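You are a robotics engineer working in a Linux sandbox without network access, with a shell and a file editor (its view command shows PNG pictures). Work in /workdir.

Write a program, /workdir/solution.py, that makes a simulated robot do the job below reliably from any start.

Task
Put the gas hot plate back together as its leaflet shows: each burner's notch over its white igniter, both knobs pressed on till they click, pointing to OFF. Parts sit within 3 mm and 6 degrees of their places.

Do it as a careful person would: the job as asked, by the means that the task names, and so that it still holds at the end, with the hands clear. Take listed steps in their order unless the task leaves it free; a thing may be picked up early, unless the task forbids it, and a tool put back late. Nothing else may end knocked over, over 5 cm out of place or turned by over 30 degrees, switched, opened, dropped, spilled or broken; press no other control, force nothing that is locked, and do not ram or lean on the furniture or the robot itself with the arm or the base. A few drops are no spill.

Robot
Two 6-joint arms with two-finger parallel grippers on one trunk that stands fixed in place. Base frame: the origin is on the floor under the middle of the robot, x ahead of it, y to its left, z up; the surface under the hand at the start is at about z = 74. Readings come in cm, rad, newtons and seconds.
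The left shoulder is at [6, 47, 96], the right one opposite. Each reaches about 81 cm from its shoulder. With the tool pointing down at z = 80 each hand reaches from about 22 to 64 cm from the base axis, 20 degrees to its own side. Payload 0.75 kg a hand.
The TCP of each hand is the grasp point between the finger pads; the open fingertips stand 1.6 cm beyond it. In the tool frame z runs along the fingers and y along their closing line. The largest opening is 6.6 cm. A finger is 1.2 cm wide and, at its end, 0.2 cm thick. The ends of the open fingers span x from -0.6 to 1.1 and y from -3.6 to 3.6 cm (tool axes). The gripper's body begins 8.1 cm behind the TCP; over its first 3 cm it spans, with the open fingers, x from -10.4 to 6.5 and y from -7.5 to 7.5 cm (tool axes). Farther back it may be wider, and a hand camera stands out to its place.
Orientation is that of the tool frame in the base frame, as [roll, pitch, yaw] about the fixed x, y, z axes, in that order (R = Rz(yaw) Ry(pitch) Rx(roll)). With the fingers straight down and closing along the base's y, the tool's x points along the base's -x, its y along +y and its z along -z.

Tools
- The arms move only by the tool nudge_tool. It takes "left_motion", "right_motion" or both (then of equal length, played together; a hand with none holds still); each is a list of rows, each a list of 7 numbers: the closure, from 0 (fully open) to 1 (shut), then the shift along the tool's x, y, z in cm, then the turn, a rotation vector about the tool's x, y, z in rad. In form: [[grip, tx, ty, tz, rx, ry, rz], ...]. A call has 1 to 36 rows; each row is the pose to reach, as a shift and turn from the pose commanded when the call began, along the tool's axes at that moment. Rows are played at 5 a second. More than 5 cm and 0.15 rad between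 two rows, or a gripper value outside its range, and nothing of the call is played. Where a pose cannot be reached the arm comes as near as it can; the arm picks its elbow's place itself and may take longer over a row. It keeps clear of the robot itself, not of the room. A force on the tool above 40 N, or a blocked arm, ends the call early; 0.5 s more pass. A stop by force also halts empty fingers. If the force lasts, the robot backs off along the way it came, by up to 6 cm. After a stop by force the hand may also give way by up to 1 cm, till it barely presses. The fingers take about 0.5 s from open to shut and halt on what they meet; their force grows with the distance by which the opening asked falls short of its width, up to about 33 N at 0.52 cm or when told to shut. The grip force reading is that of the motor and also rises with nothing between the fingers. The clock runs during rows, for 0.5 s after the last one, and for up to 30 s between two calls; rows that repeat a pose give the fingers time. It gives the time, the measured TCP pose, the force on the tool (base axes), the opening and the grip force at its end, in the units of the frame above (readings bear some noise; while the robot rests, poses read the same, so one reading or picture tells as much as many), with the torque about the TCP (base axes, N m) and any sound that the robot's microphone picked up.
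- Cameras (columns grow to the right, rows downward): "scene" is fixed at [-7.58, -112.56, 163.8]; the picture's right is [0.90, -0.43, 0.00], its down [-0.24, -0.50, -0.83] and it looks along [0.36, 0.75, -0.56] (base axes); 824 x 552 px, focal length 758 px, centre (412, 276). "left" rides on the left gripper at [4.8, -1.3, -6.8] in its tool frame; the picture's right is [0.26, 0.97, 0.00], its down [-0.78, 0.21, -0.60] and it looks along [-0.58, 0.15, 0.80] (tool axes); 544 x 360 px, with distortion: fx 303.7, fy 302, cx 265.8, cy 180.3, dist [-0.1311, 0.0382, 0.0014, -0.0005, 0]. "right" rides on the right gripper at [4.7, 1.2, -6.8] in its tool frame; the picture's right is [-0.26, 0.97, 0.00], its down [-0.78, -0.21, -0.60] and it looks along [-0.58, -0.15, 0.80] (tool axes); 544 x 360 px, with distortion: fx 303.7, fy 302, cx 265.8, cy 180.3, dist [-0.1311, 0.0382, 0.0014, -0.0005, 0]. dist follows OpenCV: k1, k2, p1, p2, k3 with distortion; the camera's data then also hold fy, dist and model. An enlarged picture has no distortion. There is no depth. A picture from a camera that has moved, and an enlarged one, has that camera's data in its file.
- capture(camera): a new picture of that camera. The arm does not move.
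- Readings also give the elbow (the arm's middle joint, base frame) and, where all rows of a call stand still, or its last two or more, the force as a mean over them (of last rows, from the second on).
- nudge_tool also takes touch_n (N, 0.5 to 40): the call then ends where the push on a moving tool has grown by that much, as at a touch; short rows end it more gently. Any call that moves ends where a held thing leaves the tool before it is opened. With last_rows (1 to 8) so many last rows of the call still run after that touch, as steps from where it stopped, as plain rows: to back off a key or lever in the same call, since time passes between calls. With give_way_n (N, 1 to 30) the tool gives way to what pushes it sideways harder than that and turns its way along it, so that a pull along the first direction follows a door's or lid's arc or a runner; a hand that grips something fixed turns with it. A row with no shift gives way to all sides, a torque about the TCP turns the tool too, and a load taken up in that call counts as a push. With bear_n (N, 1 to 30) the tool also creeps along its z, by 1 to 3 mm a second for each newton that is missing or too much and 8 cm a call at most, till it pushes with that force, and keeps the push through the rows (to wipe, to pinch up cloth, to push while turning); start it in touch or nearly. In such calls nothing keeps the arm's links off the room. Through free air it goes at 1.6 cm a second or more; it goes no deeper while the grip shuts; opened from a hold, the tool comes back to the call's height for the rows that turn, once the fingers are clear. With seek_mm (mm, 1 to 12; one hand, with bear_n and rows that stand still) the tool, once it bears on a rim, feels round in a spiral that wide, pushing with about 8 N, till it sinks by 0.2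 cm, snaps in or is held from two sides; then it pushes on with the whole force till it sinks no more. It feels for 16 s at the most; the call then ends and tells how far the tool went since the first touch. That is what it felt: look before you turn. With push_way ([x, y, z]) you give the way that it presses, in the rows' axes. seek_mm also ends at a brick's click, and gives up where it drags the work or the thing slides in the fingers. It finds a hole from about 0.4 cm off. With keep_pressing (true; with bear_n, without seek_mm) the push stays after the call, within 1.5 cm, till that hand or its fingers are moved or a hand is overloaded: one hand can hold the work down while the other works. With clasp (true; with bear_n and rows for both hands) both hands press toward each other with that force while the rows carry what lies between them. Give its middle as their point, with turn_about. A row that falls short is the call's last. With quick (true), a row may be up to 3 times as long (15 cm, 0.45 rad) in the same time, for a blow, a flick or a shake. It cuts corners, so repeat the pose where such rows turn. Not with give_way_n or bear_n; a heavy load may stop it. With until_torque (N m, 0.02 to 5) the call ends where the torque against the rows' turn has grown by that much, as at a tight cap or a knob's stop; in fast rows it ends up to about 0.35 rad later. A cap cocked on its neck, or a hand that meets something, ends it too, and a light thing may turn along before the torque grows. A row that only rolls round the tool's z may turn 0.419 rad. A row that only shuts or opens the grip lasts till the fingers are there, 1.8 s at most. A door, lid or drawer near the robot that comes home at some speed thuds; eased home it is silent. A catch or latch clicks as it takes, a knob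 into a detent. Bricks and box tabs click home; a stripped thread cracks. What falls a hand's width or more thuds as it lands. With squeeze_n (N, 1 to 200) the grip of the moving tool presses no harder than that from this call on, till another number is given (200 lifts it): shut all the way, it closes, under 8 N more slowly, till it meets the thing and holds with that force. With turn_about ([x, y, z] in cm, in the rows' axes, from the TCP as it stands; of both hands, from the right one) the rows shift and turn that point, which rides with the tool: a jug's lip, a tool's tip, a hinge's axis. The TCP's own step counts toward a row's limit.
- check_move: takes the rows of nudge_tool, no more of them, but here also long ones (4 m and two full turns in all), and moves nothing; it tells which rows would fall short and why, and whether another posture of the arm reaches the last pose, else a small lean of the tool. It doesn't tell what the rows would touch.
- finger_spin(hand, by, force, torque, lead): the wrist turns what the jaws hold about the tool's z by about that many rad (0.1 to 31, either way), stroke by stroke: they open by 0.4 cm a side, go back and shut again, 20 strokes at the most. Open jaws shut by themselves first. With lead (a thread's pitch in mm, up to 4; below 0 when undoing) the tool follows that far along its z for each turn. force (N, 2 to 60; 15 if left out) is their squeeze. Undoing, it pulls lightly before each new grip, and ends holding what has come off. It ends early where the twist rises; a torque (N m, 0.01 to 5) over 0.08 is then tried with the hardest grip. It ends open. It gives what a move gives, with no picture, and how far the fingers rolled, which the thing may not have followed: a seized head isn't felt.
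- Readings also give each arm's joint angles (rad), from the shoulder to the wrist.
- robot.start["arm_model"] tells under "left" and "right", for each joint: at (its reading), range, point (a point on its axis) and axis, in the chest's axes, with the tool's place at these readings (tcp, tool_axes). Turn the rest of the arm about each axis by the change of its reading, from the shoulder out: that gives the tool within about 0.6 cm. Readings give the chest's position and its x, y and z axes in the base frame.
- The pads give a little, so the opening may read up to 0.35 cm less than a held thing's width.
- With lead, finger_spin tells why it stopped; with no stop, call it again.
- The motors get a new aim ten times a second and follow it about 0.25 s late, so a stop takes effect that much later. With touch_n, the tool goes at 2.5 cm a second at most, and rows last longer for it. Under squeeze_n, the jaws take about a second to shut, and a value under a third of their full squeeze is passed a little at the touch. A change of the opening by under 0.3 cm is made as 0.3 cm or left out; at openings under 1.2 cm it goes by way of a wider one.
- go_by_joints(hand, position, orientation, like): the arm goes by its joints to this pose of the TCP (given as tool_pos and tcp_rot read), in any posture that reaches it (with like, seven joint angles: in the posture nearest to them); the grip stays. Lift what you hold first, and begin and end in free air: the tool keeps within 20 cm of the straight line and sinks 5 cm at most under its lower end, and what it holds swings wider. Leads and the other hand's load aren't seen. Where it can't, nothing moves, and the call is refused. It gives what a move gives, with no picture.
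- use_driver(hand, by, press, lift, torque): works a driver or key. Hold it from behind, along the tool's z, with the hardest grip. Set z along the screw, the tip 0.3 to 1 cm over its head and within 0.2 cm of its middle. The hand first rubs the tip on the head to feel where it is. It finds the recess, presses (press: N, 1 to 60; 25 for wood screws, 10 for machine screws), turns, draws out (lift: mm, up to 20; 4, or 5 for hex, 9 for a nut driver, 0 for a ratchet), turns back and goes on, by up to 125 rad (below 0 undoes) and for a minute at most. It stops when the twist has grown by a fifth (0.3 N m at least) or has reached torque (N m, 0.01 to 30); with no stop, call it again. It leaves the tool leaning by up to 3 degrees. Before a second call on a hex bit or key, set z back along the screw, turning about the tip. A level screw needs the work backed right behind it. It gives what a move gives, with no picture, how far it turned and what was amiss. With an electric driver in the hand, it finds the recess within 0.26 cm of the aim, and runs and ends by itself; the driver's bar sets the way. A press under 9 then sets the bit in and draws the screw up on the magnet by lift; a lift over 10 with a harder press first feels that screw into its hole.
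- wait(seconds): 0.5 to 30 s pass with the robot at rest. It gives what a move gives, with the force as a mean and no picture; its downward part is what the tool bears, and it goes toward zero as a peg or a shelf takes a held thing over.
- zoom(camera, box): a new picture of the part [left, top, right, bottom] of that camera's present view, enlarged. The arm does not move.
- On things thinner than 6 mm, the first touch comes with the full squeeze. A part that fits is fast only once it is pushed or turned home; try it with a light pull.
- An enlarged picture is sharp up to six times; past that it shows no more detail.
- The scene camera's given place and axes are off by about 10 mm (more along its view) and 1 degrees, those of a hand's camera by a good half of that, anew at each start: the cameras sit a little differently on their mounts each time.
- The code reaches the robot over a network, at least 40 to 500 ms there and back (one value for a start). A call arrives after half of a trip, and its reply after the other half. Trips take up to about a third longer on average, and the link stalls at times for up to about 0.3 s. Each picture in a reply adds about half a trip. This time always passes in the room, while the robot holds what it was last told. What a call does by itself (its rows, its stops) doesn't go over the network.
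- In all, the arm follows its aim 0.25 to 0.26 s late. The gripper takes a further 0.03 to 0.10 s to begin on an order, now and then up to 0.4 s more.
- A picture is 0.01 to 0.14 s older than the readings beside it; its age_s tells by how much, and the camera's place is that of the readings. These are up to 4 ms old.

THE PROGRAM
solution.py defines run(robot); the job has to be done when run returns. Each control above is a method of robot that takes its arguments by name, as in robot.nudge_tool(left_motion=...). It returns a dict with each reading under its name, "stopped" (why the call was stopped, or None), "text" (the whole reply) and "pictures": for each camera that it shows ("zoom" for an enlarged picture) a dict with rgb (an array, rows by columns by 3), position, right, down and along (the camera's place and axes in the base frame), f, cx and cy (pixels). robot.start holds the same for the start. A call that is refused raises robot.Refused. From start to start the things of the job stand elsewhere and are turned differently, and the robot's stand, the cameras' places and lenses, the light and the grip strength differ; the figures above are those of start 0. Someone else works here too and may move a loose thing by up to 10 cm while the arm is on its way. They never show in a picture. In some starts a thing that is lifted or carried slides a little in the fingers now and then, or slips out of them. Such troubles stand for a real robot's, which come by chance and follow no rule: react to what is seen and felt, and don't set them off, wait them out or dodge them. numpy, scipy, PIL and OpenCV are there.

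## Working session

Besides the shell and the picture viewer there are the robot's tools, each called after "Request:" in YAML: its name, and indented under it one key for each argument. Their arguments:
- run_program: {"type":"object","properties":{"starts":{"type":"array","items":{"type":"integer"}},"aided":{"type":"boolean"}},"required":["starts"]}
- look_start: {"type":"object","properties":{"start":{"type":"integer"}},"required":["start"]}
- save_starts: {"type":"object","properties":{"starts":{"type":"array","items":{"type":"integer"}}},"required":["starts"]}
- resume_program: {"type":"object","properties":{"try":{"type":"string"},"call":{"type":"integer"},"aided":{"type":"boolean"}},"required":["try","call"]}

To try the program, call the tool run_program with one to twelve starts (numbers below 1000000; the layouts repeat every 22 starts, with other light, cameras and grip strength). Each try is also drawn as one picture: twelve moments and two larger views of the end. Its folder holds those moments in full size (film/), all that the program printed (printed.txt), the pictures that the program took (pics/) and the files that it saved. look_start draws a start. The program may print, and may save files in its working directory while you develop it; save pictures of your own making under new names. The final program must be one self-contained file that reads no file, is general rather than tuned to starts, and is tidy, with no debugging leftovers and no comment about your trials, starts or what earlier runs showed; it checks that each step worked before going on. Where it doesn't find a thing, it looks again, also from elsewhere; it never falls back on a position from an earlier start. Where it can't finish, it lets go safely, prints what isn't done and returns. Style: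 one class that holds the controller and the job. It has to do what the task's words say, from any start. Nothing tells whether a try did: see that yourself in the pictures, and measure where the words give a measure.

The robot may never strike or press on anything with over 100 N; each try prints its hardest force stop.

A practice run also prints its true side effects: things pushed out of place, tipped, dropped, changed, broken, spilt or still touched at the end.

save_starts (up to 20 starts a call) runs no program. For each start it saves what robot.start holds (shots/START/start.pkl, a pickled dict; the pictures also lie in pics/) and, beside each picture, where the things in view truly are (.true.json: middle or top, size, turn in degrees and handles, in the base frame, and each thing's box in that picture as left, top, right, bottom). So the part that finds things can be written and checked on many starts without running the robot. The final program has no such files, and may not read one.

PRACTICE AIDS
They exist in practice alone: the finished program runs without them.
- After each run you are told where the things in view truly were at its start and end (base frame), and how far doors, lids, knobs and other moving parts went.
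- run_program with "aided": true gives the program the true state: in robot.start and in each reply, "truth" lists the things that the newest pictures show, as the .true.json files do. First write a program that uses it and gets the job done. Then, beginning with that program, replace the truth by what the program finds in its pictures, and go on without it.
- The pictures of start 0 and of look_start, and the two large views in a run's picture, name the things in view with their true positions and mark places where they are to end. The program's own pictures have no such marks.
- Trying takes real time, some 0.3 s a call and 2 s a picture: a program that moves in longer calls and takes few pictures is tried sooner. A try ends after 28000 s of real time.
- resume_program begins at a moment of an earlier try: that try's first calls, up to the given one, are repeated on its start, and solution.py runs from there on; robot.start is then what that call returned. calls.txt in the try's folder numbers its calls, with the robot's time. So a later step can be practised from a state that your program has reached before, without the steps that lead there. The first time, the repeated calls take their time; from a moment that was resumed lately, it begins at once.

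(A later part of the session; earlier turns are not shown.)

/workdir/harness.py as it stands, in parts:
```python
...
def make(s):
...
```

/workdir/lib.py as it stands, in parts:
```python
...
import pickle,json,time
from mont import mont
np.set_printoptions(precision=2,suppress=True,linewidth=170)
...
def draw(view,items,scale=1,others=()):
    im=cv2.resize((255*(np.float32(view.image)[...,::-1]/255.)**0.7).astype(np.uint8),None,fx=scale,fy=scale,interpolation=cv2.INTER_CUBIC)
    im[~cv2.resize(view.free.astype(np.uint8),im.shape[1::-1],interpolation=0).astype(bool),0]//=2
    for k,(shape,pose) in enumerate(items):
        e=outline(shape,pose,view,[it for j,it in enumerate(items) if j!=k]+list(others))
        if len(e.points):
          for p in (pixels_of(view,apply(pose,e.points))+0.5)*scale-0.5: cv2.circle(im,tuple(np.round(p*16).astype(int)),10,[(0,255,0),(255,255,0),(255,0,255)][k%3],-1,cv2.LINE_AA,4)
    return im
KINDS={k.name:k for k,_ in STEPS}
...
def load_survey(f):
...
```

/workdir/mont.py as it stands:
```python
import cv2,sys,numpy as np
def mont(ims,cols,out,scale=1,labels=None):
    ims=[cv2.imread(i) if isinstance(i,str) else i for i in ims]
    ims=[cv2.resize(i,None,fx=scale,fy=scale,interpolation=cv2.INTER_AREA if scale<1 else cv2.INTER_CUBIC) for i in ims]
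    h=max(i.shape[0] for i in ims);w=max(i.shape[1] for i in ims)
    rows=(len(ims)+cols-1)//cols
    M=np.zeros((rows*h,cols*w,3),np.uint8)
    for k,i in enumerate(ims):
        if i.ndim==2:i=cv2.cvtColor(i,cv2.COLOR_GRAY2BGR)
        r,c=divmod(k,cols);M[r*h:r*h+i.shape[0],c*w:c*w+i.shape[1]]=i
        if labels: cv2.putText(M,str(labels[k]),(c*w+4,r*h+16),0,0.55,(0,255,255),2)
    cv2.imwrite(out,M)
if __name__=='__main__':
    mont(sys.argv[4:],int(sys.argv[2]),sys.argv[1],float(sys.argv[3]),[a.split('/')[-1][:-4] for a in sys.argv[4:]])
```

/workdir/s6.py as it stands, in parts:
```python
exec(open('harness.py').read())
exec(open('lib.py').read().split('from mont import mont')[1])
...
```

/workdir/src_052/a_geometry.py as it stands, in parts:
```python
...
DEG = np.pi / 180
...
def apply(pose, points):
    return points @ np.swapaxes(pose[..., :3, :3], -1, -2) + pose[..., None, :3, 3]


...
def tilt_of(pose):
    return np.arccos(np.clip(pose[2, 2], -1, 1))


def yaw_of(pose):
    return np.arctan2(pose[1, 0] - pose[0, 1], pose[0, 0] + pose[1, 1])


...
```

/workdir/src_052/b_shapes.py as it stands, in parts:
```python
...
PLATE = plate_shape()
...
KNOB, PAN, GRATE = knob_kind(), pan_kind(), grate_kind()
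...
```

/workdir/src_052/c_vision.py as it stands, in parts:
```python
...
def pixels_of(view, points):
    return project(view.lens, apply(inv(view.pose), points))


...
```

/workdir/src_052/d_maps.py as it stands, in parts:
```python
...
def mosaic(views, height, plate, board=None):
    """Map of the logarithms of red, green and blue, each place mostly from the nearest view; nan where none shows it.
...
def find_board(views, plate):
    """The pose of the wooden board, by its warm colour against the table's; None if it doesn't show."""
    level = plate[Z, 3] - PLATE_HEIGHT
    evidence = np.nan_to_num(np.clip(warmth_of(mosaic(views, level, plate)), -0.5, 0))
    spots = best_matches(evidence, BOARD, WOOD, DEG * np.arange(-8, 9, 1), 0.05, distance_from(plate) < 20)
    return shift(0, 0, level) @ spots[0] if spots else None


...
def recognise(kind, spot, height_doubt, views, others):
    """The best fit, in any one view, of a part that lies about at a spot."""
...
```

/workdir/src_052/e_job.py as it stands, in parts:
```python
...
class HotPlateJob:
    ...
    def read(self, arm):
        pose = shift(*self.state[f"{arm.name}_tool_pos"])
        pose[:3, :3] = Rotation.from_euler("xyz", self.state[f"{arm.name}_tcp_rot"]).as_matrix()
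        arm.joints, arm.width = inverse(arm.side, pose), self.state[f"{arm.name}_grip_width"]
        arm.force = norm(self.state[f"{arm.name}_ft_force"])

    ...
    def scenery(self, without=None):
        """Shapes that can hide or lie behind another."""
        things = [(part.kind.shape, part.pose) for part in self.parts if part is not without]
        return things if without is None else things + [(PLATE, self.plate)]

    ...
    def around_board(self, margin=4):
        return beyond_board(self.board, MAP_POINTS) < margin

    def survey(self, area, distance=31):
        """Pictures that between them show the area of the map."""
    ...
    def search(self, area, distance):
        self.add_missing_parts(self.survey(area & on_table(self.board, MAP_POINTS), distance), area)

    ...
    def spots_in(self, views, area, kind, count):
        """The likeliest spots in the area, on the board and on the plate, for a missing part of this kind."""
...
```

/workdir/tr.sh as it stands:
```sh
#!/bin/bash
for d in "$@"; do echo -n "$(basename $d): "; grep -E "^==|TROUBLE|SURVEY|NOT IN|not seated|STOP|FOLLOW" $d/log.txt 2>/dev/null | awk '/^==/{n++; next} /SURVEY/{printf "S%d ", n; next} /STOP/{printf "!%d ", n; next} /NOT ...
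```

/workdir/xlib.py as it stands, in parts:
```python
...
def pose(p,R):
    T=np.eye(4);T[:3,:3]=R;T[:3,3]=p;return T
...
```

Request:
run_program:
  starts: [88,89,90,91,92,93,94,95,96,97,98,99]

```text
start 88: the program ran to its end; ended at 2679 s after 912 calls; force stops 0; side effects: none; picture: runs/053_start88/film.png
truly, at the start (base frame, cm): gas hot plate middle [56.4, -4.8, 79.1], turned -89.0 degrees; drip pan middle [45.3, 27.5, 75.9], turned 78.0 degrees; large burner middle [34.0, 13.7, 76.2], turned 78.0 degrees; large burner cap middle [34.8, 5.0, 75.8], turned 161.0 degrees; burner grate middle [62.5, 24.9, 76.7], turned 180.0 degrees; drip pan middle [40.7, -43.3, 75.9], turned 106.0 degrees; small burner middle [36.3, -28.5, 76.2], turned -135.0 degrees; small burner cap middle [34.8, -14.4, 75.8], turned 96.0 degrees; burner grate middle [58.4, -38.5, 77.3], turned 89.0 degrees; burner knob middle [37.1, -7.9, 76.5], turned -175.0 degrees; burner knob middle [31.3, -6.5, 76.0], turned 134.0 degrees; hot plate board middle [50.1, -5.0, 74.6], turned -89.0 degrees
truly, at the end (base frame, cm): gas hot plate middle [56.5, -4.9, 79.1], turned -89.0 degrees; drip pan middle [58.3, 4.6, 81.5], turned -35.0 degrees; large burner middle [58.2, 4.7, 82.4], turned -88.0 degrees; large burner cap middle [58.2, 4.7, 83.4], turned 102.0 degrees; burner grate middle [58.1, 4.7, 82.9], turned -179.0 degrees; drip pan middle [58.6, -14.4, 81.5], turned -10.0 degrees; small burner middle [58.6, -14.3, 82.4], turned -88.0 degrees; small burner cap middle [58.6, -14.4, 83.4], turned -173.0 degrees; burner grate middle [58.7, -14.4, 82.9], turned -179.0 degrees; burner knob middle [47.1, 4.4, 82.4], turned -88.0 degrees; burner knob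 middle [47.6, -14.6, 82.4], turned -89.0 degrees
Trying again: the knob does not go into its place.
Trying again: the right arm stopped: stopped in row 8 (right hand): the held thing left the tool; the commanded pose is now the measured one.
The hot plate is together.

start 89: the program ran to its end; ended at 2417 s after 809 calls; force stops 0; side effects: none; picture: runs/053_start89/film.png
truly, at the start (base frame, cm): gas hot plate middle [62.1, -10.8, 79.1], turned -91.0 degrees; drip pan middle [46.9, 24.7, 75.9], turned -75.0 degrees; large burner middle [38.0, 7.7, 76.0], turned -115.0 degrees; large burner cap middle [44.0, -0.5, 75.8], turned -91.0 degrees; burner grate middle [64.2, 26.2, 77.3], turned -104.0 degrees; drip pan middle [41.6, -47.0, 75.9], turned 148.0 degrees; small burner middle [56.8, -35.2, 76.2], turned -175.0 degrees; small burner cap middle [43.6, -21.9, 75.8], turned -91.0 degrees; burner grate middle [62.8, -46.6, 77.3], turned 1.0 degrees; burner knob middle [47.1, -8.9, 76.5], turned 100.0 degrees; burner knob middle [40.0, -12.5, 76.5], turned -88.0 degrees; hot plate board middle [55.8, -10.7, 74.6], turned -91.0 degrees
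truly, at the end (base frame, cm): gas hot plate middle [62.1, -10.8, 79.1], turned -91.0 degrees; drip pan middle [64.2, -1.4, 81.5], turned -26.0 degrees; large burner middle [64.3, -1.3, 82.4], turned -91.0 degrees; large burner cap middle [64.2, -1.4, 83.4], turned -63.0 degrees; burner grate middle [64.3, -1.4, 82.9], turned 179.0 degrees; drip pan middle [63.8, -20.4, 81.5], turned -25.0 degrees; small burner middle [63.9, -20.3, 82.4], turned -91.0 degrees; small burner cap middle [63.8, -20.3, 83.4], turned -32.0 degrees; burner grate middle [63.9, -20.3, 82.9], turned 89.0 degrees; burner knob middle [52.8, -20.1, 82.4], turned -91.0 degrees; burner knob middle [53.2, -1.1, 82.4], turned -92.0 degrees
The hot plate is together.

start 90: the program ran to its end; ended at 2335 s after 839 calls; force stops 2, the hardest at 40 N; side effects: none; picture: runs/053_start90/film.png
truly, at the start (base frame, cm): gas hot plate middle [52.9, 3.4, 79.1], turned -90.0 degrees; drip pan middle [35.6, 37.2, 75.9], turned 14.0 degrees; large burner middle [34.7, 22.5, 76.2], turned -130.0 degrees; large burner cap middle [33.8, 9.3, 75.8], turned -60.0 degrees; burner grate middle [55.8, 44.4, 76.7], turned -50.0 degrees; drip pan middle [34.5, -30.9, 75.9], turned 2.0 degrees; small burner middle [34.6, -15.5, 76.2], turned -50.0 degrees; small burner cap middle [34.6, -7.9, 75.8], turned -90.0 degrees; burner grate middle [53.0, -37.7, 76.7], turned 168.0 degrees; burner knob middle [27.8, -7.7, 76.0], turned 21.0 degrees; burner knob middle [29.5, -1.2, 76.5], turned -20.0 degrees; hot plate board middle [46.6, 3.5, 74.6], turned -90.0 degrees
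truly, at the end (base frame, cm): gas hot plate middle [53.0, 3.4, 79.1], turned -90.0 degrees; drip pan middle [54.9, 13.0, 81.5], turned -146.0 degrees; large burner middle [55.0, 12.9, 82.4], turned -91.0 degrees; large burner cap middle [55.0, 12.9, 83.4], turned -120.0 degrees; burner grate middle [54.9, 12.9, 82.9], turned 180.0 degrees; drip pan middle [54.9, -6.1, 81.5], turned 177.0 degrees; small burner middle [55.0, -6.0, 82.4], turned -91.0 degrees; small burner cap middle [54.9, -6.1, 83.4], turned -29.0 degrees; burner grate middle [54.9, -6.0, 82.9], turned 90.0 degrees; burner knob middle [43.8, -6.0, 82.4], turned -90.0 degrees; burner knob middle [43.9, 13.0, 82.4], turned -90.0 degrees
The hot plate is together.

start 91: the program ran to its end; ended at 2608 s after 829 calls; force stops 0; side effects: none; picture: runs/053_start91/film.png
truly, at the start (base frame, cm): gas hot plate middle [61.0, -0.9, 79.1], turned -90.0 degrees; drip pan middle [44.1, 35.0, 75.9], turned 140.0 degrees; large burner middle [38.4, 18.4, 76.2], turned 49.0 degrees; large burner cap middle [42.8, 9.2, 75.8], turned -90.0 degrees; burner grate middle [65.6, 31.9, 77.3], turned -14.0 degrees; drip pan middle [45.5, -35.4, 75.9], turned 21.0 degrees; small burner middle [40.1, -21.5, 76.2], turned -157.0 degrees; small burner cap middle [39.8, -12.5, 75.8], turned -114.0 degrees; burner grate middle [67.1, -28.8, 76.7], turned 90.0 degrees; burner knob middle [35.9, -5.3, 76.0], turned 110.0 degrees; burner knob middle [42.7, -5.3, 76.5], turned -20.0 degrees; hot plate board middle [54.7, -0.9, 74.6], turned -90.0 degrees
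truly, at the end (base frame, cm): gas hot plate middle [61.0, -0.9, 79.1], turned -90.0 degrees; drip pan middle [63.0, 8.5, 81.5], turned -107.0 degrees; large burner middle [63.1, 8.5, 82.4], turned -91.0 degrees; large burner cap middle [63.1, 8.4, 83.4], turned -137.0 degrees; burner grate middle [63.0, 8.5, 82.9], turned 0.0 degrees; drip pan middle [62.9, -10.4, 81.5], turned -101.0 degrees; small burner middle [63.0, -10.4, 82.4], turned -91.0 degrees; small burner cap middle [62.9, -10.4, 83.4], turned -54.0 degrees; burner grate middle [62.9, -10.4, 82.9], turned 90.0 degrees; burner knob middle [51.9, -10.4, 82.4], turned -90.0 degrees; burner knob middle [52.0, 8.6, 82.4], turned -90.0 degrees
The hot plate is together.

start 92: the program ran to its end; ended at 2431 s after 844 calls; force stops 0; side effects: none; picture: runs/053_start92/film.png
truly, at the start (base frame, cm): gas hot plate middle [52.8, -5.6, 79.1], turned -89.0 degrees; drip pan middle [33.7, 29.7, 75.9], turned -113.0 degrees; large burner middle [34.1, 13.0, 76.2], turned -129.0 degrees; large burner cap middle [34.3, 4.0, 75.8], turned -89.0 degrees; burner grate middle [51.3, 30.6, 77.3], turned -88.0 degrees; drip pan middle [38.2, -39.1, 75.9], turned 102.0 degrees; small burner middle [31.8, -27.5, 76.2], turned -35.0 degrees; small burner cap middle [29.4, -17.0, 75.8], turned 155.0 degrees; burner grate middle [55.8, -36.5, 77.3], turned -89.0 degrees; burner knob middle [27.4, 2.3, 76.0], turned -89.0 degrees; burner knob middle [27.8, -3.8, 76.0], turned 160.0 degrees; hot plate board middle [46.6, -5.7, 74.6], turned -89.0 degrees
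truly, at the end (base frame, cm): gas hot plate middle [52.9, -5.6, 79.1], turned -89.0 degrees; drip pan middle [54.6, 4.0, 81.5], turned 68.0 degrees; large burner middle [54.6, 4.0, 82.4], turned -88.0 degrees; large burner cap middle [54.6, 4.0, 83.4], turned -149.0 degrees; burner grate middle [54.6, 4.0, 82.9], turned 1.0 degrees; drip pan middle [55.0, -15.1, 81.5], turned -126.0 degrees; small burner middle [55.1, -15.0, 82.4], turned -88.0 degrees; small burner cap middle [55.2, -14.9, 83.4], turned -84.0 degrees; burner grate middle [55.1, -15.0, 82.9], turned 1.0 degrees; burner knob middle [43.5, 3.7, 82.4], turned -88.0 degrees; burner knob middle [44.0, -15.3, 82.4], turned -89.0 degrees
The hot plate is together.

start 93: the program ran to its end; ended at 2194 s after 736 calls; force stops 0; side effects: none; picture: runs/053_start93/film.png
truly, at the start (base frame, cm): gas hot plate middle [52.6, 1.1, 79.1], turned -89.0 degrees; drip pan middle [32.3, 36.9, 75.9], turned 123.0 degrees; large burner middle [34.5, 18.9, 76.2], turned -14.0 degrees; large burner cap middle [34.2, 10.9, 75.8], turned -89.0 degrees; burner grate middle [55.3, 34.8, 77.3], turned -116.0 degrees; drip pan middle [32.8, -33.9, 75.9], turned -121.0 degrees; small burner middle [31.5, -18.1, 76.2], turned 59.0 degrees; small burner cap middle [31.3, -10.3, 75.8], turned -16.0 degrees; burner grate middle [55.9, -39.2, 76.7], turned 15.0 degrees; burner knob middle [33.2, 3.8, 76.5], turned 7.0 degrees; burner knob middle [34.3, -3.5, 76.5], turned -19.0 degrees; hot plate board middle [46.3, 1.1, 74.6], turned -89.0 degrees
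truly, at the end (base frame, cm): gas hot plate middle [52.6, 1.1, 79.1], turned -89.0 degrees; drip pan middle [54.4, 10.6, 81.5], turned -105.0 degrees; large burner middle [54.5, 10.6, 82.4], turned -89.0 degrees; large burner cap middle [54.6, 10.6, 83.4], turned -133.0 degrees; burner grate middle [54.5, 10.5, 82.9], turned -89.0 degrees; drip pan middle [54.6, -8.3, 81.5], turned 95.0 degrees; small burner middle [54.7, -8.4, 82.4], turned -89.0 degrees; small burner cap middle [54.6, -8.4, 83.4], turned 60.0 degrees; burner grate middle [54.6, -8.4, 82.9], turned 1.0 degrees; burner knob middle [43.4, 10.5, 82.4], turned -89.0 degrees; burner knob middle [43.6, -8.5, 82.4], turned -90.0 degrees
The hot plate is together.

start 94: the program ran to its end; ended at 2452 s after 773 calls; force stops 0; side effects: none; picture: runs/053_start94/film.png
truly, at the start (base frame, cm): gas hot plate middle [63.0, -3.9, 79.1], turned -91.0 degrees; drip pan middle [46.6, 36.9, 75.9], turned -132.0 degrees; large burner middle [51.6, 20.6, 76.2], turned -93.0 degrees; large burner cap middle [42.4, 17.8, 75.8], turned -63.0 degrees; burner grate middle [68.1, 30.2, 77.3], turned 86.0 degrees; drip pan middle [45.4, -34.9, 75.9], turned 179.0 degrees; small burner middle [39.2, -23.9, 76.2], turned 126.0 degrees; small burner cap middle [44.5, -15.1, 75.8], turned -91.0 degrees; burner grate middle [65.9, -37.3, 77.3], turned 74.0 degrees; burner knob middle [37.8, 0.2, 76.0], turned 77.0 degrees; burner knob middle [39.4, -9.1, 76.5], turned 142.0 degrees; hot plate board middle [56.7, -3.8, 74.6], turned -91.0 degrees
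truly, at the end (base frame, cm): gas hot plate middle [63.0, -3.9, 79.1], turned -91.0 degrees; drip pan middle [65.0, 5.6, 81.5], turned -42.0 degrees; large burner middle [65.1, 5.5, 82.4], turned -92.0 degrees; large burner cap middle [65.1, 5.5, 83.4], turned 8.0 degrees; burner grate middle [65.1, 5.6, 82.9], turned 90.0 degrees; drip pan middle [64.8, -13.4, 81.5], turned 73.0 degrees; small burner middle [64.9, -13.4, 82.4], turned -90.0 degrees; small burner cap middle [64.9, -13.3, 83.4], turned -30.0 degrees; burner grate middle [64.8, -13.4, 82.9], turned 89.0 degrees; burner knob middle [54.0, 5.7, 82.4], turned -90.0 degrees; burner knob middle [53.8, -13.3, 82.4], turned -91.0 degrees
The hot plate is together.

start 95: the program ran to its end; ended at 2981 s after 997 calls; force stops 0; side effects: none; picture: runs/053_start95/film.png
truly, at the start (base frame, cm): gas hot plate middle [52.9, -2.0, 79.1], turned 88.0 degrees; drip pan middle [36.0, 36.4, 75.9], turned 100.0 degrees; large burner middle [33.9, 20.1, 76.2], turned -130.0 degrees; large burner cap middle [33.8, 11.1, 75.8], turned -90.0 degrees; burner grate middle [52.4, 40.5, 76.7], turned -173.0 degrees; drip pan middle [40.0, -31.2, 75.9], turned -110.0 degrees; small burner middle [33.7, -17.9, 76.2], turned -50.0 degrees; small burner cap middle [33.7, -10.3, 75.8], turned -90.0 degrees; burner grate middle [57.3, -34.5, 77.3], turned 80.0 degrees; burner knob middle [27.1, 9.6, 76.0], turned 25.0 degrees; burner knob middle [31.3, -4.5, 76.5], turned 23.0 degrees; hot plate board middle [45.8, 1.0, 74.6], turned -90.0 degrees
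truly, at the end (base frame, cm): gas hot plate middle [52.9, -2.0, 79.1], turned 88.0 degrees; drip pan middle [51.2, 7.6, 81.5], turned -63.0 degrees; large burner middle [50.5, -11.5, 82.4], turned 89.0 degrees; large burner cap middle [50.5, -11.5, 83.4], turned -92.0 degrees; burner grate middle [51.2, 7.5, 82.9], turned -92.0 degrees; drip pan middle [50.5, -11.4, 81.5], turned 57.0 degrees; small burner middle [51.2, 7.5, 82.4], turned 87.0 degrees; small burner cap middle [51.1, 7.5, 83.4], turned -62.0 degrees; burner grate middle [50.5, -11.5, 82.9], turned 178.0 degrees; burner knob middle [62.4, 7.1, 82.4], turned 89.0 degrees; burner knob middle [61.7, -11.9, 82.4], turned 88.0 degrees
Trying again: the right arm stopped: stopped in row 5 (right hand): the held thing left the tool; the commanded pose is now the measured one.
The hot plate is together.

start 96: the program ran to its end; ended at 2395 s after 808 calls; force stops 0; side effects: none; picture: runs/053_start96/film.png
truly, at the start (base frame, cm): gas hot plate middle [53.7, -7.1, 79.1], turned -90.0 degrees; drip pan middle [38.2, 31.3, 75.9], turned -76.0 degrees; large burner middle [32.8, 12.2, 76.2], turned 99.0 degrees; large burner cap middle [35.5, 3.0, 75.8], turned -90.0 degrees; burner grate middle [56.1, 23.9, 77.3], turned -90.0 degrees; drip pan middle [34.8, -44.1, 75.9], turned -180.0 degrees; small burner middle [42.3, -34.1, 76.2], turned 101.0 degrees; small burner cap middle [31.4, -26.9, 75.8], turned -111.0 degrees; burner grate middle [56.9, -47.2, 76.7], turned -17.0 degrees; burner knob middle [44.3, 18.7, 76.5], turned 88.0 degrees; burner knob middle [32.8, -12.8, 76.5], turned -179.0 degrees; hot plate board middle [47.4, -7.0, 74.6], turned -90.0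 degrees; soap dispenser leaflet middle [76.9, -2.0, 87.3], turned -90.0 degrees
truly, at the end (base frame, cm): gas hot plate middle [53.8, -7.1, 79.1], turned -90.0 degrees; drip pan middle [55.7, 2.4, 81.5], turned 96.0 degrees; large burner middle [55.8, 2.4, 82.4], turned -94.0 degrees; large burner cap middle [55.8, 2.4, 83.4], turned -149.0 degrees; burner grate middle [55.7, 2.4, 82.9], turned -90.0 degrees; drip pan middle [55.7, -16.5, 81.5], turned 76.0 degrees; small burner middle [55.7, -16.6, 82.4], turned -89.0 degrees; small burner cap middle [55.6, -16.6, 83.4], turned -21.0 degrees; burner grate middle [55.6, -16.6, 82.9], turned 90.0 degrees; burner knob middle [44.7, 2.5, 82.4], turned -91.0 degrees; burner knob middle [44.6, -16.5, 82.4], turned -90.0 degrees
Trying again: the right arm stopped: stopped in row 8 (right hand): the held thing left the tool; the commanded pose is now the measured one.
The hot plate is together.

start 97: the program ran to its end; ended at 4031 s after 1153 calls; force stops 0; side effects: none; picture: runs/053_start97/film.png
truly, at the start (base frame, cm): gas hot plate middle [52.0, -4.8, 79.1], turned -90.0 degrees; drip pan middle [33.0, 35.6, 75.9], turned -146.0 degrees; large burner middle [59.3, 20.6, 76.2], turned -19.0 degrees; large burner cap middle [28.7, 5.7, 75.8], turned -10.0 degrees; burner grate middle [54.3, 35.3, 76.7], turned -11.0 degrees; drip pan middle [37.6, -41.9, 75.9], turned -109.0 degrees; small burner middle [34.2, -4.8, 76.2], turned 24.0 degrees; small burner cap middle [27.5, -26.3, 75.5], turned -106.0 degrees; burner grate middle [54.1, -35.8, 77.3], turned -90.0 degrees; burner knob middle [26.9, -4.8, 76.0], turned 179.0 degrees; burner knob middle [26.8, 17.2,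 76.0], turned -112.0 degrees; hot plate board middle [45.7, -4.8, 74.6], turned -90.0 degrees
truly, at the end (base frame, cm): gas hot plate middle [52.0, -4.8, 79.1], turned -90.0 degrees; drip pan middle [54.0, 4.6, 81.5], turned -5.0 degrees; large burner middle [54.0, 4.6, 82.4], turned -90.0 degrees; large burner cap middle [54.0, 4.5, 83.4], turned 95.0 degrees; burner grate middle [53.9, 4.6, 82.9], turned -90.0 degrees; drip pan middle [53.9, -14.4, 81.5], turned 148.0 degrees; small burner middle [53.9, -14.4, 82.4], turned -89.0 degrees; small burner cap middle [53.9, -14.4, 83.4], turned 143.0 degrees; burner grate middle [54.0, -14.3, 82.9], turned 0.0 degrees; burner knob middle [42.9, 4.7, 82.4], turned -89.0 degrees; burner knob middle [42.9, -14.3, 82.4], turned -90.0 degrees
The hot plate is together.

start 98: the program ran to its end; ended at 2445 s after 831 calls; force stops 0; side effects: none; picture: runs/053_start98/film.png
truly, at the start (base frame, cm): gas hot plate middle [56.8, 3.0, 79.1], turned -90.0 degrees; drip pan middle [36.4, 40.8, 75.9], turned 169.0 degrees; large burner middle [45.6, 28.9, 76.2], turned -75.0 degrees; large burner cap middle [35.9, 11.3, 75.8], turned 20.0 degrees; burner grate middle [61.9, 39.6, 77.3], turned -84.0 degrees; drip pan middle [36.0, -32.1, 75.9], turned -118.0 degrees; small burner middle [56.6, -22.1, 76.2], turned -75.0 degrees; small burner cap middle [34.0, -3.8, 75.8], turned 60.0 degrees; burner grate middle [62.0, -36.7, 76.7], turned -19.0 degrees; burner knob middle [35.5, 3.9, 76.5], turned 84.0 degrees; burner knob middle [31.6, -16.7, 76.0], turned -125.0 degrees; hot plate board middle [50.5, 3.0, 74.6], turned -90.0 degrees
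truly, at the end (base frame, cm): gas hot plate middle [56.8, 3.0, 79.1], turned -90.0 degrees; drip pan middle [58.7, 12.5, 81.5], turned -54.0 degrees; large burner middle [58.9, 12.5, 82.4], turned -90.0 degrees; large burner cap middle [58.8, 12.4, 83.4], turned -42.0 degrees; burner grate middle [58.7, 12.4, 82.9], turned -90.0 degrees; drip pan middle [58.9, -6.4, 81.5], turned 83.0 degrees; small burner middle [58.8, -6.5, 82.4], turned -90.0 degrees; small burner cap middle [58.7, -6.5, 83.4], turned -1.0 degrees; burner grate middle [58.7, -6.5, 82.9], turned 0.0 degrees; burner knob middle [47.7, 12.5, 82.4], turned -90.0 degrees; burner knob middle [47.7, -6.5, 82.4], turned -90.0 degrees
Trying again: the left arm stopped: stopped in row 7 (left hand): the held thing left the tool; the commanded pose is now the measured one.
The hot plate is together.

start 99: the program ran to its end; ended at 2743 s after 902 calls; force stops 0; side effects: none; picture: runs/053_start99/film.png
truly, at the start (base frame, cm): gas hot plate middle [56.5, -4.9, 79.1], turned -89.0 degrees; drip pan middle [36.7, 32.8, 75.9], turned -70.0 degrees; large burner middle [34.7, 13.2, 76.2], turned 33.0 degrees; large burner cap middle [38.1, 4.8, 75.8], turned -89.0 degrees; burner grate middle [58.3, 29.1, 77.3], turned -92.0 degrees; drip pan middle [40.6, -44.7, 75.9], turned -107.0 degrees; small burner middle [36.9, -25.8, 76.2], turned -85.0 degrees; small burner cap middle [40.9, -15.4, 75.8], turned -88.0 degrees; burner grate middle [63.1, -33.6, 76.7], turned 6.0 degrees; burner knob middle [31.3, 3.0, 76.0], turned 20.0 degrees; burner knob middle [31.5, -6.5, 76.0], turned 28.0 degrees; hot plate board middle [50.2, -5.0, 74.6], turned -89.0 degrees
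truly, at the end (base frame, cm): gas hot plate middle [56.6, -4.9, 79.1], turned -89.0 degrees; drip pan middle [58.3, 4.6, 81.5], turned 98.0 degrees; large burner middle [58.4, 4.6, 82.4], turned -89.0 degrees; large burner cap middle [58.5, 4.6, 83.4], turned -163.0 degrees; burner grate middle [58.5, 4.6, 82.9], turned -89.0 degrees; drip pan middle [58.8, -14.4, 81.5], turned 71.0 degrees; small burner middle [58.7, -14.3, 82.4], turned -90.0 degrees; small burner cap middle [58.7, -14.4, 83.4], turned -57.0 degrees; burner grate middle [58.7, -14.3, 82.9], turned 1.0 degrees; burner knob middle [47.3, 4.4, 82.4], turned -88.0 degrees; burner knob middle [47.7, -14.6, 82.4], turned -89.0 degrees
The hot plate is together.
```

```bash
cd /workdir; ./tr.sh runs/053_*; grep -A40 "^== large burner" runs/053_start96/log.txt | grep -E "^==|seat error|large burner|place tip|lower" | awk '{$1=$1};1' | cut -c1-90 | paste -sd'|' | cut -c1-2200
```

```text
053_start88: S0 N1 N1 [1 knob does not go into its place] !6 [6 right arm stopped: stopped in row 8 (rig] S6 r6 
053_start89: S0 r1 r5 r13 
053_start90: S0 S0 r2 r5 !14 !14 
053_start91: S0 r1 
053_start92: S0 r1 r2 r6 
053_start93: S0 
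053_start94: S0 
053_start95: S0 N1 [1    FOLLOWED plate [54.1  -1.46 80.88] 17] r2 r2 r5 !6 [6 right arm stopped: stopped in row 5 (rig] S6 r6 
053_start96: S0 N5 !6 [6 right arm stopped: stopped in row 8 (rig] N12 
053_start97: S0 S0 S1 r1 N1 S2 S2 S2 S2 S2 S2 S2 S2 S2 S2 S2 r2 r5 
053_start98: S0 r2 !5 [5 left arm stopped: stopped in row 7 (left] r5 
053_start99: S0 S0 r1 r2 r6 [11    FOLLOWED plate [55.15 -4.7  80.83] 1.] 
== large burner 9.5 1126.6|[fit41] large burner 0.87 347 n1 [32.61 12.39 75.21] tilt 1.4 yaw 10.5|[fit42] large burner 0.88 337 n1 [32.61 12.36 75.23] tilt 0.0 yaw 10.0|[fit43] large burner 0.89 174 n1 [32.63 12.38 75.25] tilt 0.0 yaw 9.8|[fit44] large burner 0.86 169 n1 [32.64 12.37 75.28] tilt 0.0 yaw 9.7|lower 0.02 [-0.08 -0.01 0.05] [-1.0, 2.4, 4.5]|[fit45] large burner 0.89 153 n1 [32.79 12.31 78.19] tilt 0.4 yaw 10.2|place tip 6 [ 0.76 0.92 0.92 -0.12 0.81 -2.82]|[fit46] large burner 0.81 137 n3 [55.34 2.75 86.34] tilt 5.5 yaw 179.7|[fit47] large burner 0.80 137 n3 [55.35 2.76 83.73] tilt 5.2 yaw -179.0|[fit48] large burner 0.82 139 n3 [55.75 2.67 84.39] tilt 6.3 yaw 179.7|lower 0.08 [ 0.02 -0. 0.49] [-9.1, 8.2, 8.2]|lower -0.29 [ 0.11 -0.07 0.42] [3.2, -1.3, 9.7]|lower -0.58 [ 0.14 -0.09 0.38] [-6.0, 7.9, 10.1]|lower -0.74 [ 0.17 -0.09 0.34] [0.5, -0.2, 11.7]|place tip 6 [ 0.76 0.92 0.92 -0.11 0.81 -2.84]|[fit49] large burner 0.82 139 n3 [55.41 2.98 85.91] tilt 5.4 yaw 178.9|[fit50] large burner 0.85 144 n3 [55.43 2.89 83.52] tilt 5.0 yaw 180.0|[fit51] large burner 0.86 147 n3 [55.68 2.63 84.27] tilt 6.1 yaw 179.7|== large burner 9.5 1538.1|[fit73] large burner 0.93 358 n1 [55.46 2.74 81.45] tilt 1.4 yaw 176.5|[fit74] large burner 0.95 378 n1 [55.49 2.74 81.46] tilt 0.0 yaw 177.1|seat error [ 0.02 0.06 -0.12] tilt 0.0 yaw -2.8|== small burner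 -9.5 1602.8|seat error [-0.03 0.02 -0.08] tilt 0.0 yaw 0.4|== large cap 9.5 1658.8|lower 0.08 [-0.16 0.08 0.16] [-2.9, 6.0, 4.5]|lower -0.12 [-0.15 0.04 0. ] [-2.3, 5.3, 4.8]|place tip 6 [ 0.76 0.86 1.01 -0.16 0.73 -2.78]
```

```bash
cd /workdir; grep -E "^==|plan|place tip|lower|NOT IN|TROUBLE|held|press|seat error|lay at" runs/053_start88/log.txt | awk '/^==/{n++} n==1||n==2' | awk '{$1=$1};1' | sed 's/\[ /[/g' | cut -c1-80 | paste -sd'|' | cut -c1-5000
```

```text
== knob 9.5 760.4|plan cost 1.7 left w1.2 lean 28 None [1.7 inf 14.2 inf]|lower 0.28 [-0.16 -0.07 0.28] [2.6, -2.9, 4.7]|lower 0.08 [-0.18 -0.04 0.04] [0.6, -1.2, 5.0]|held width 1.1 [-0.057 0.006 -0.022 -0. 0.002 -0. ]|place tip 0 [0.97 0.77 1.21 -0.54 0.92 -1.92]|held width 1.08 [-0.207 -0.022 0.042 0. -0.001 -0. ]|held width 1.08 [-0.205 -0.021 0.037 0. -0.001 -0. ]|lower 0.13 [-0.01 -0.03 0.37] [1.7, -4.4, 6.9]|lower -0.11 [-0.01 -0.02 0.34] [0.0, -2.6, 9.0]|lower -0.33 [-0. -0.03 0.33] [0.3, -3.4, 10.4]|lower -0.54 [-0. -0.03 0.33] [-6.1, 5.6, 11.7]|lower -0.69 [-0. -0.04 0.33] [-6.2, 4.8, 12.6]|NOT IN|place tip 0 [0.97 0.77 1.21 -0.54 0.92 -1.93]|held width 1.08 [-0.204 -0.02 0.033 0. -0.001 -0. ]|held width 1.08 [-0.204 -0.021 0.035 0. -0.001 -0. ]|lower -0.08 [-0.02 -0.06 0.38] [2.2, -3.9, 9.5]|lower -0.35 [-0. -0.06 0.36] [0.8, -3.2, 12.1]|lower -0.59 [0. -0.07 0.35] [-0.2, -2.0, 14.8]|lower -0.83 [0. -0.08 0.33] [-2.7, -0.5, 16.7]|lower -0.9 [0.01 -0.08 0.33] [-3.3, 0.7, 18.3]|NOT IN|TROUBLE the knob does not go into its place|lay at [39.656 0.325 75.284] tilt 0 [1.12 0.86 1.24 -0.61 0.88 -1.7 ]|lower -0.06 [0.02 -0.1 0.44] [-2.6, 4.0, 8.6]|lower -0.38 [0.08 -0.16 0.43] [-4.1, 7.6, 10.1]|lower -0.68 [0.14 -0.19 0.42] [-4.6, 8.5, 13.0]|plan cost 2.8 left w1.2 lean -20 None [2.8 inf 4.3 inf]|lower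 0.12 [-0.11 -0.1 0.19] [-0.2, -1.7, 4.1]|lower -0.08 [-0.13 -0.06 0.07] [2.5, -6.2, 3.8]|held width 1.1 [-0.119 0.006 0.056 0. 0.001 -0. ]|place tip 0 [0.92 0.82 1.07 -0.36 1.04 1.04]|held width 1.1 [-0.119 0.006 0.065 0.001 0.001 -0. ]|held width 1.1 [-0.118 0.007 0.072 0. -0. -0. ]|lower 0.05 [-0.01 -0.01 0.15] [-0.2, 1.1, 4.7]|lower -0.15 [0. -0.03 0.14] [-2.6, 4.1, 5.8]|lower -0.35 [0.03 -0.06 0.13] [-4.2, 4.2, 7.2]|lower -0.55 [0.06 -0.06 0.12] [3.4, -4.4, 11.7]|lower -0.75 [0.07 -0.07 0.11] [1.9, -3.0, 14.9]|lower -0.77 [0.07 -0.07 0.1 ] [0.9, -4.2, 14.3]|press -1.07 [0.09 -0.06 0.1 ] [0.7, -3.4, 18.3]|press -1.37 [0.09 -0.07 0.07] [2.3, -6.4, 18.9]|press -1.67 [0.1 -0.09 0.06] [-0.3, -3.4, 20.9]|press -1.97 [0.08 -0.08 -0.04] [-2.0, -1.0, 22.9]|seat error [0.03 -0. 0.02] tilt 0.4 yaw 0.7|== knob -9.5 1035.7|plan cost 0.6 right w1.2 lean 16 None [inf inf 0.6 inf]|lower 0.11 [-0.25 -0.23 0.03] [-6.5, -13.4, 3.9]|lower -0.09 [-0.11 -0.19 -0.09] [-5.7, -10.4, 4.3]|held width 1.1 [-0.168 -0.01 -0.061 0. -0.007 0. ]|place tip 0 [0.75 0.58 1.5 -0.27 0.84 -2.29]|held width 1.1 [-0.17 -0.011 -0.056 0. -0.006 0. ]|held width 1.1 [-0.169 -0.008 -0.057 0. -0.005 0. ]|lower -0.14 [0.04 0.08 0.07] [0.9, 1.3, 5.5]|press -0.44 [0.06 0.08 0.02] [3.7, 3.7, 13.8]|press -0.74 [0.05 0.05 0.01] [-3.6, -2.4, 13.5]|press -1.04 [0.05 0.06 -0. ] [-5.0, -2.7, 16.8]|press -1.34 [0.08 0.07 -0.03] [-5.8, -4.4, 19.8]|press -1.64 [0.08 0.05 -0.13] [-6.4, -2.9, 23.7]|seat error [-0.02 0.03 -0.09] tilt 0.5 yaw -0.1
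```

```bash
cd /workdir; grep -E "^==|SURVEY|found|closer|fit.*knob|plan" runs/053_start97/log.txt | awk '/^==/{n++} n<=2' | awk '{$1=$1};1' | sed 's/\[ /[/g' | cut -c1-70 | paste -sd'|' | cut -c1-6000
```

```text
SURVEY 1 12|found drip pan 1.00 [37.2 -42. 75.4] tilt 2 yaw -0|found grate 0.99 [53.7 -35.9 75.5] tilt 0 yaw -0|found grate 0.98 [54. 34.8 75. ] tilt 5 yaw 79|found large cap 0.92 [28.3 5.5 75.3] tilt 3 yaw -0|found small cap 0.86 [26.7 -26.5 75.2] tilt 30 yaw -0|found drip pan 0.86 [32.7 35.5 75.5] tilt 2 yaw -3|found small burner 0.82 [33.9 -5. 75.3] tilt 2 yaw -66|found knob 0.79 [27.2 -4.9 75.3] tilt 33 yaw -82|found large burner 0.77 [59.1 20.3 75.3] tilt 1 yaw -109|closer look knob [26.75 15. 75.379]|SURVEY 2 1|== knob 9.5 717.0|SURVEY 3 12|found knob 0.71 [68.9 -40.8 76.5] tilt 80 yaw -3|[fit1] knob 0.61 110 n57 [27.26 -5.02 74.79] tilt 30.5 yaw -90.7|[fit2] knob 0.56 98 n1 [27.14 -4.99 74.75] tilt 29.3 yaw -95.6|plan cost 9.4 left w3.4 lean 34 [31.5 13. ] [inf inf inf inf]|[fit3] knob 1.00 84 n1 [27.12 -4.84 74.81] tilt 29.3 yaw -92.0|[fit4] knob 1.00 87 n1 [27.17 -4.9 74.86] tilt 29.3 yaw -91.9|[fit5] knob 0.91 63 n1 [27.01 -4.69 77.92] tilt 28.5 yaw -91.7|[fit6] knob 0.98 150 n1 [31.35 12.92 75.21] tilt 0.2 yaw 121.0|[fit7] knob 0.96 151 n1 [31.35 12.92 75.21] tilt 0.0 yaw 121.3|plan cost 0.7 left w1.2 lean 19 None [0.7 inf inf inf]|[fit8] knob 1.00 89 n1 [31.39 12.89 75.28] tilt 0.0 yaw 121.5|[fit9] knob 1.00 90 n1 [31.39 12.88 75.3 ] tilt 0.1 yaw 121.6|[fit10] knob 0.97 59 n1 [31.5 12.65 78.42] tilt 0.4 yaw 121.5|[fit11] knob 0.98 59 n1 [42.35 4.46 85.35] tilt 0.3 yaw 0.2|[fit12] knob 0.97 58 n1 [42.42 4.47 82.99] tilt 0.1 yaw 0.3|[fit13] knob 0.97 58 n1 [42.67 4.59 83.19] tilt 0.2 yaw -0.2|[fit14] knob 0.97 58 n1 [42.5 4.44 83.12] tilt 0.2 yaw -0.1|[fit15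] knob 0.87 52 n1 [42.37 4.57 85.33] tilt 0.5 yaw 0.0|[fit16] knob 0.85 51 n3 [42.54 4.42 83.11] tilt 0.3 yaw 0.2|[fit17] knob 0.89 54 n1 [42.51 4.55 83.06] tilt 0.2 yaw -0.1|[fit18] knob 0.94 87 n1 [42.43 4.51 81.07] tilt 0.5 yaw 0.1|== knob -9.5 1249.1|[fit19] knob 0.30 71 n153 [68.95 -40.76 76.51] tilt 79.5 yaw -3.4|[fit20] knob 0.47 54 n153 [68.95 -40.76 76.51] tilt 79.5 yaw -3.4|SURVEY 4 2|closer look knob [70. -29.5 75.379]|SURVEY 5 1|closer look knob [71.25 -32.25 75.379]|SURVEY 6 1|closer look knob [70.75 -36. 75.379]|SURVEY 7 1|closer look knob [59.5 -36. 75.379]|SURVEY 8 1|SURVEY 9 12|found knob 0.85 [69. -29.8 76.7] tilt 59 yaw 36|[fit21] knob 0.51 121 n153 [68.95 -29.75 76.73] tilt 59.3 yaw 36.1|[fit22] knob 0.51 52 n153 [68.95 -29.75 76.73] tilt 59.3 yaw 36.1|SURVEY 10 2|found knob 0.66 [72.8 -32.7 76.8] tilt 95 yaw 133|[fit23] knob 0.46 91 n153 [72.78 -32.69 76.85] tilt 95.0 yaw 132.9|[fit24] knob 0.56 63 n153 [72.74 -32.67 76.75] tilt 115.4 yaw -98.4|[fit25] knob 0.34 43 n1 [72.74 -32.67 76.75] tilt 115.4 yaw 2.1|SURVEY 11 2|closer look knob [70. -30.25 75.379]|SURVEY 12 1|closer look knob [70. -37. 75.379]|SURVEY 13 1|SURVEY 14 12|found knob 0.73 [27.2 17. 75. ] tilt 33 yaw -22|[fit26] knob 0.75 168 n9 [27.15 17.08 74.79] tilt 30.1 yaw -24.2|[fit27] knob 0.75 168 n1 [27.15 17.08 74.79] tilt 30.0 yaw -24.2|plan cost 8.4 left w1.2 lean 40 [31.5 -12. ] [inf inf inf inf]|[fit28] knob 0.98 85 n1 [27.14 17.06 74.85] tilt 30.0 yaw -24.3|[fit29] knob 0.84 75 n1 [27.21 17.03 74.92] tilt 30.0 yaw -24.4|[fit30] knob 0.85 75 n1 [27.13 17.07 74.87] tilt 30.0 yaw -24.1|[fit31] knob 0.82 75 n1 [27.09 17.03 74.87] tilt 30.0 yaw -23.9|[fit32] knob 1.00 34 n1 [27.21 16.97 77.95] tilt 30.1 yaw -23.8|[fit33] knob 0.96 192 n1 [31.33 -12.19 75.15] tilt 0.4 yaw 89.8|[fit34] knob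 0.97 194 n1 [31.33 -12.2 75.15] tilt 0.0 yaw 89.8|plan cost 0.8 right w1.2 lean 10 None [inf inf 0.8 inf]|[fit35] knob 1.00 78 n1 [31.4 -12.23 75.2 ] tilt 0.1 yaw 90.3|[fit36] knob 0.94 81 n1 [31.4 -12.26 75.24] tilt 0.1 yaw 90.3|[fit37] knob 0.90 79 n1 [31.41 -12.25 75.22] tilt 0.1 yaw 90.4|[fit38] knob 1.00 61 n1 [31.31 -12.32 78.26] tilt 0.3 yaw 90.5|[fit39] knob 0.96 65 n1 [42.24 -14.49 85.59] tilt 0.2 yaw 0.1|[fit40] knob 0.94 64 n1 [42.28 -14.43 83.26] tilt 0.2 yaw -0.1|[fit41] knob 0.93 64 n1 [42.48 -14.6 83.17] tilt 0.1 yaw -0.5|[fit42] knob 0.93 63 n1 [42.39 -14.48 83.12] tilt 0.1 yaw -0.1|[fit43] knob 1.00 88 n1 [42.43 -14.48 81.06] tilt 0.3 yaw 0.3
```

```bash
cd /workdir; cat > s7.py <<'EOF'
"""s7.py x y z files... : crops of all views around a point"""
exec(open('harness.py').read())
exec(open('lib.py').read().split('from mont import mont')[1])
p=np.array(list(map(float,sys.argv[1:4]))); ims=[]
for f in sys.argv[4:]:
    d=load_survey(f)
    for i,v in enumerate(d.views):
        c=pixels_of(v,p[None])[0]
        if 0<c[0]<544 and 0<c[1]<360 and apply(inv(v.pose),p[None])[0,2]>0:
            im=np.pad(draw(v,[]),((50,50),(50,50),(0,0)))[int(c[1]):int(c[1])+100,int(c[0]):int(c[0])+100]
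            im=cv2.resize(im,None,fx=2,fy=2,interpolation=cv2.INTER_CUBIC)
            cv2.putText(im,f"{re.search(r'survey(.*).pkl',f)[1]}:{i} {np.round(v.pose[:3,3]-p).astype(int)}",(2,12),0,0.4,(0,255,255)); ims.append(im)
while len(ims)%6: ims.append(0*ims[0])
cv2.imwrite('v/a.png',np.vstack([np.hstack(ims[i:i+6]) for i in range(0,len(ims),6)]))
EOF
python s7.py 26.8 17.2 76 runs/053_start97/survey{1,2,3,9,14}.pkl; cp v/a.png v/b.png; python s7.py 70 -33 77 runs/053_start97/survey{3,9}.pkl; python -c "
import cv2,numpy as np
cv2.imwrite('v/a.png',np.vstack([cv2.imread('v/b.png'),cv2.imread('v/a.png')[:200]]))"
```

```text
(no output)
```

View /workdir/v/a.png

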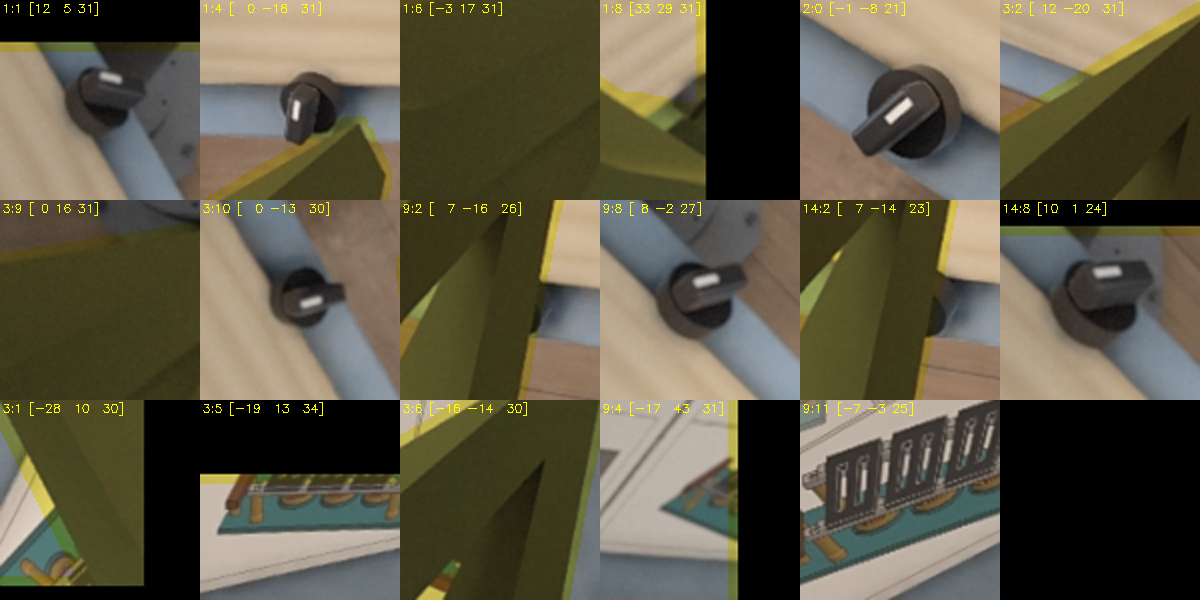

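```bash
cd /workdir; cat > s8.py <<'EOF'
exec(open('harness.py').read())
exec(open('lib.py').read().split('from mont import mont')[1])
log=lambda *a:0
ims=[]
for f in sys.argv[1:]:
    d=load_survey(f); s=int(re.search(r'start(\d+)',f)[1])
    job=make(s); job.plate=d.plate; job.board=d.board; job.parts=[Record(kind=KINDS[n],pose=p) for n,p in d.parts]
    if f.endswith('survey1.pkl'): job.board=find_board(d.views,d.plate)
    print(job.board[:3,3],yaw_of(job.board)/DEG)
    job.parts=[p for p in job.parts if p.kind is not KNOB]
    sp=job.spots_in(d.views,job.around_board(8),KNOB,4)
    others=[(PLATE,job.plate),*job.scenery()]
    for k,s in sp:
        if s[2,3]>78: continue
        r=recognise(k,s,0.25,d.views,others); print(f[-12:],s[:3,3].round(1),round(r.score,2),r.pose[:3,3].round(1) if r.score else '',round(tilt_of(r.pose)/DEG) if r.score else '')
    col=mosaic(d.views,job.board[2,3]+0.65*2.7,job.plate,job.board)
    im=np.uint8(255*(np.clip(np.exp(np.nan_to_num(col,nan=-9)+4.9)-8,0,255)/255)**0.7)[::-1,::-1,::-1]
    ims.append(cv2.resize(im[260:320,210:360],None,fx=4,fy=4,interpolation=0))
while len(ims)%2: ims.append(0*ims[0])
cv2.imwrite('v/a.png',np.vstack([np.hstack(ims[i:i+2]) for i in range(0,len(ims),2)]))
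EOF
python s8.py runs/053_start97/survey{1,2,3,9}.pkl
```

```text
[45.5  -5.   75.38] 0.0
/survey1.pkl [ 27.  -26.5  75.4] 0.57 [ 26.7 -25.7  75.6] 35
/survey1.pkl [26.8 -4.8 75.4] 0.79 [27.2 -4.9 75.3] 33
/survey1.pkl [26.8 15.  75.4] 0.57 [27.8 15.  76.6] 72
/survey1.pkl [ 70.  -30.5  75.4] 0.44 [ 69.  -30.4  76.6] 83
[45.5  -5.   75.38] 0.0
/survey2.pkl [26.5 16.2 75.4] 0.57 [26.8 15.7 77.4] 124
[45.5  -5.   75.38] 0.0
/survey3.pkl [27.  -4.8 75.4] 0.62 [27.4 -4.9 75.4] 35
/survey3.pkl [26.5 16.5 75.4] 0.55 [27.  16.8 75.4] 33
/survey3.pkl [ 70.2 -30.2  75.4] 0.55 [ 70.5 -30.6  75.1] 35
/survey3.pkl [ 69.5 -39.8  75.4] 0.71 [ 68.9 -40.8  76.5] 80
[45.5  -5.   75.38] 0.0
/survey9.pkl [27.2 16.8 75.4] 0.63 [27.2 17.  75.1] 34
/survey9.pkl [ 70.2 -29.   75.4] 0.85 [ 69.  -29.8  76.7] 59
/survey9.pkl [69.8 11.2 75.4] 0.57 [71.2 11.4 77.1] 114
/survey9.pkl [ 53.5 -41.8  75.4] 0.15 [ 53.4 -42.1  75.3] 34
```

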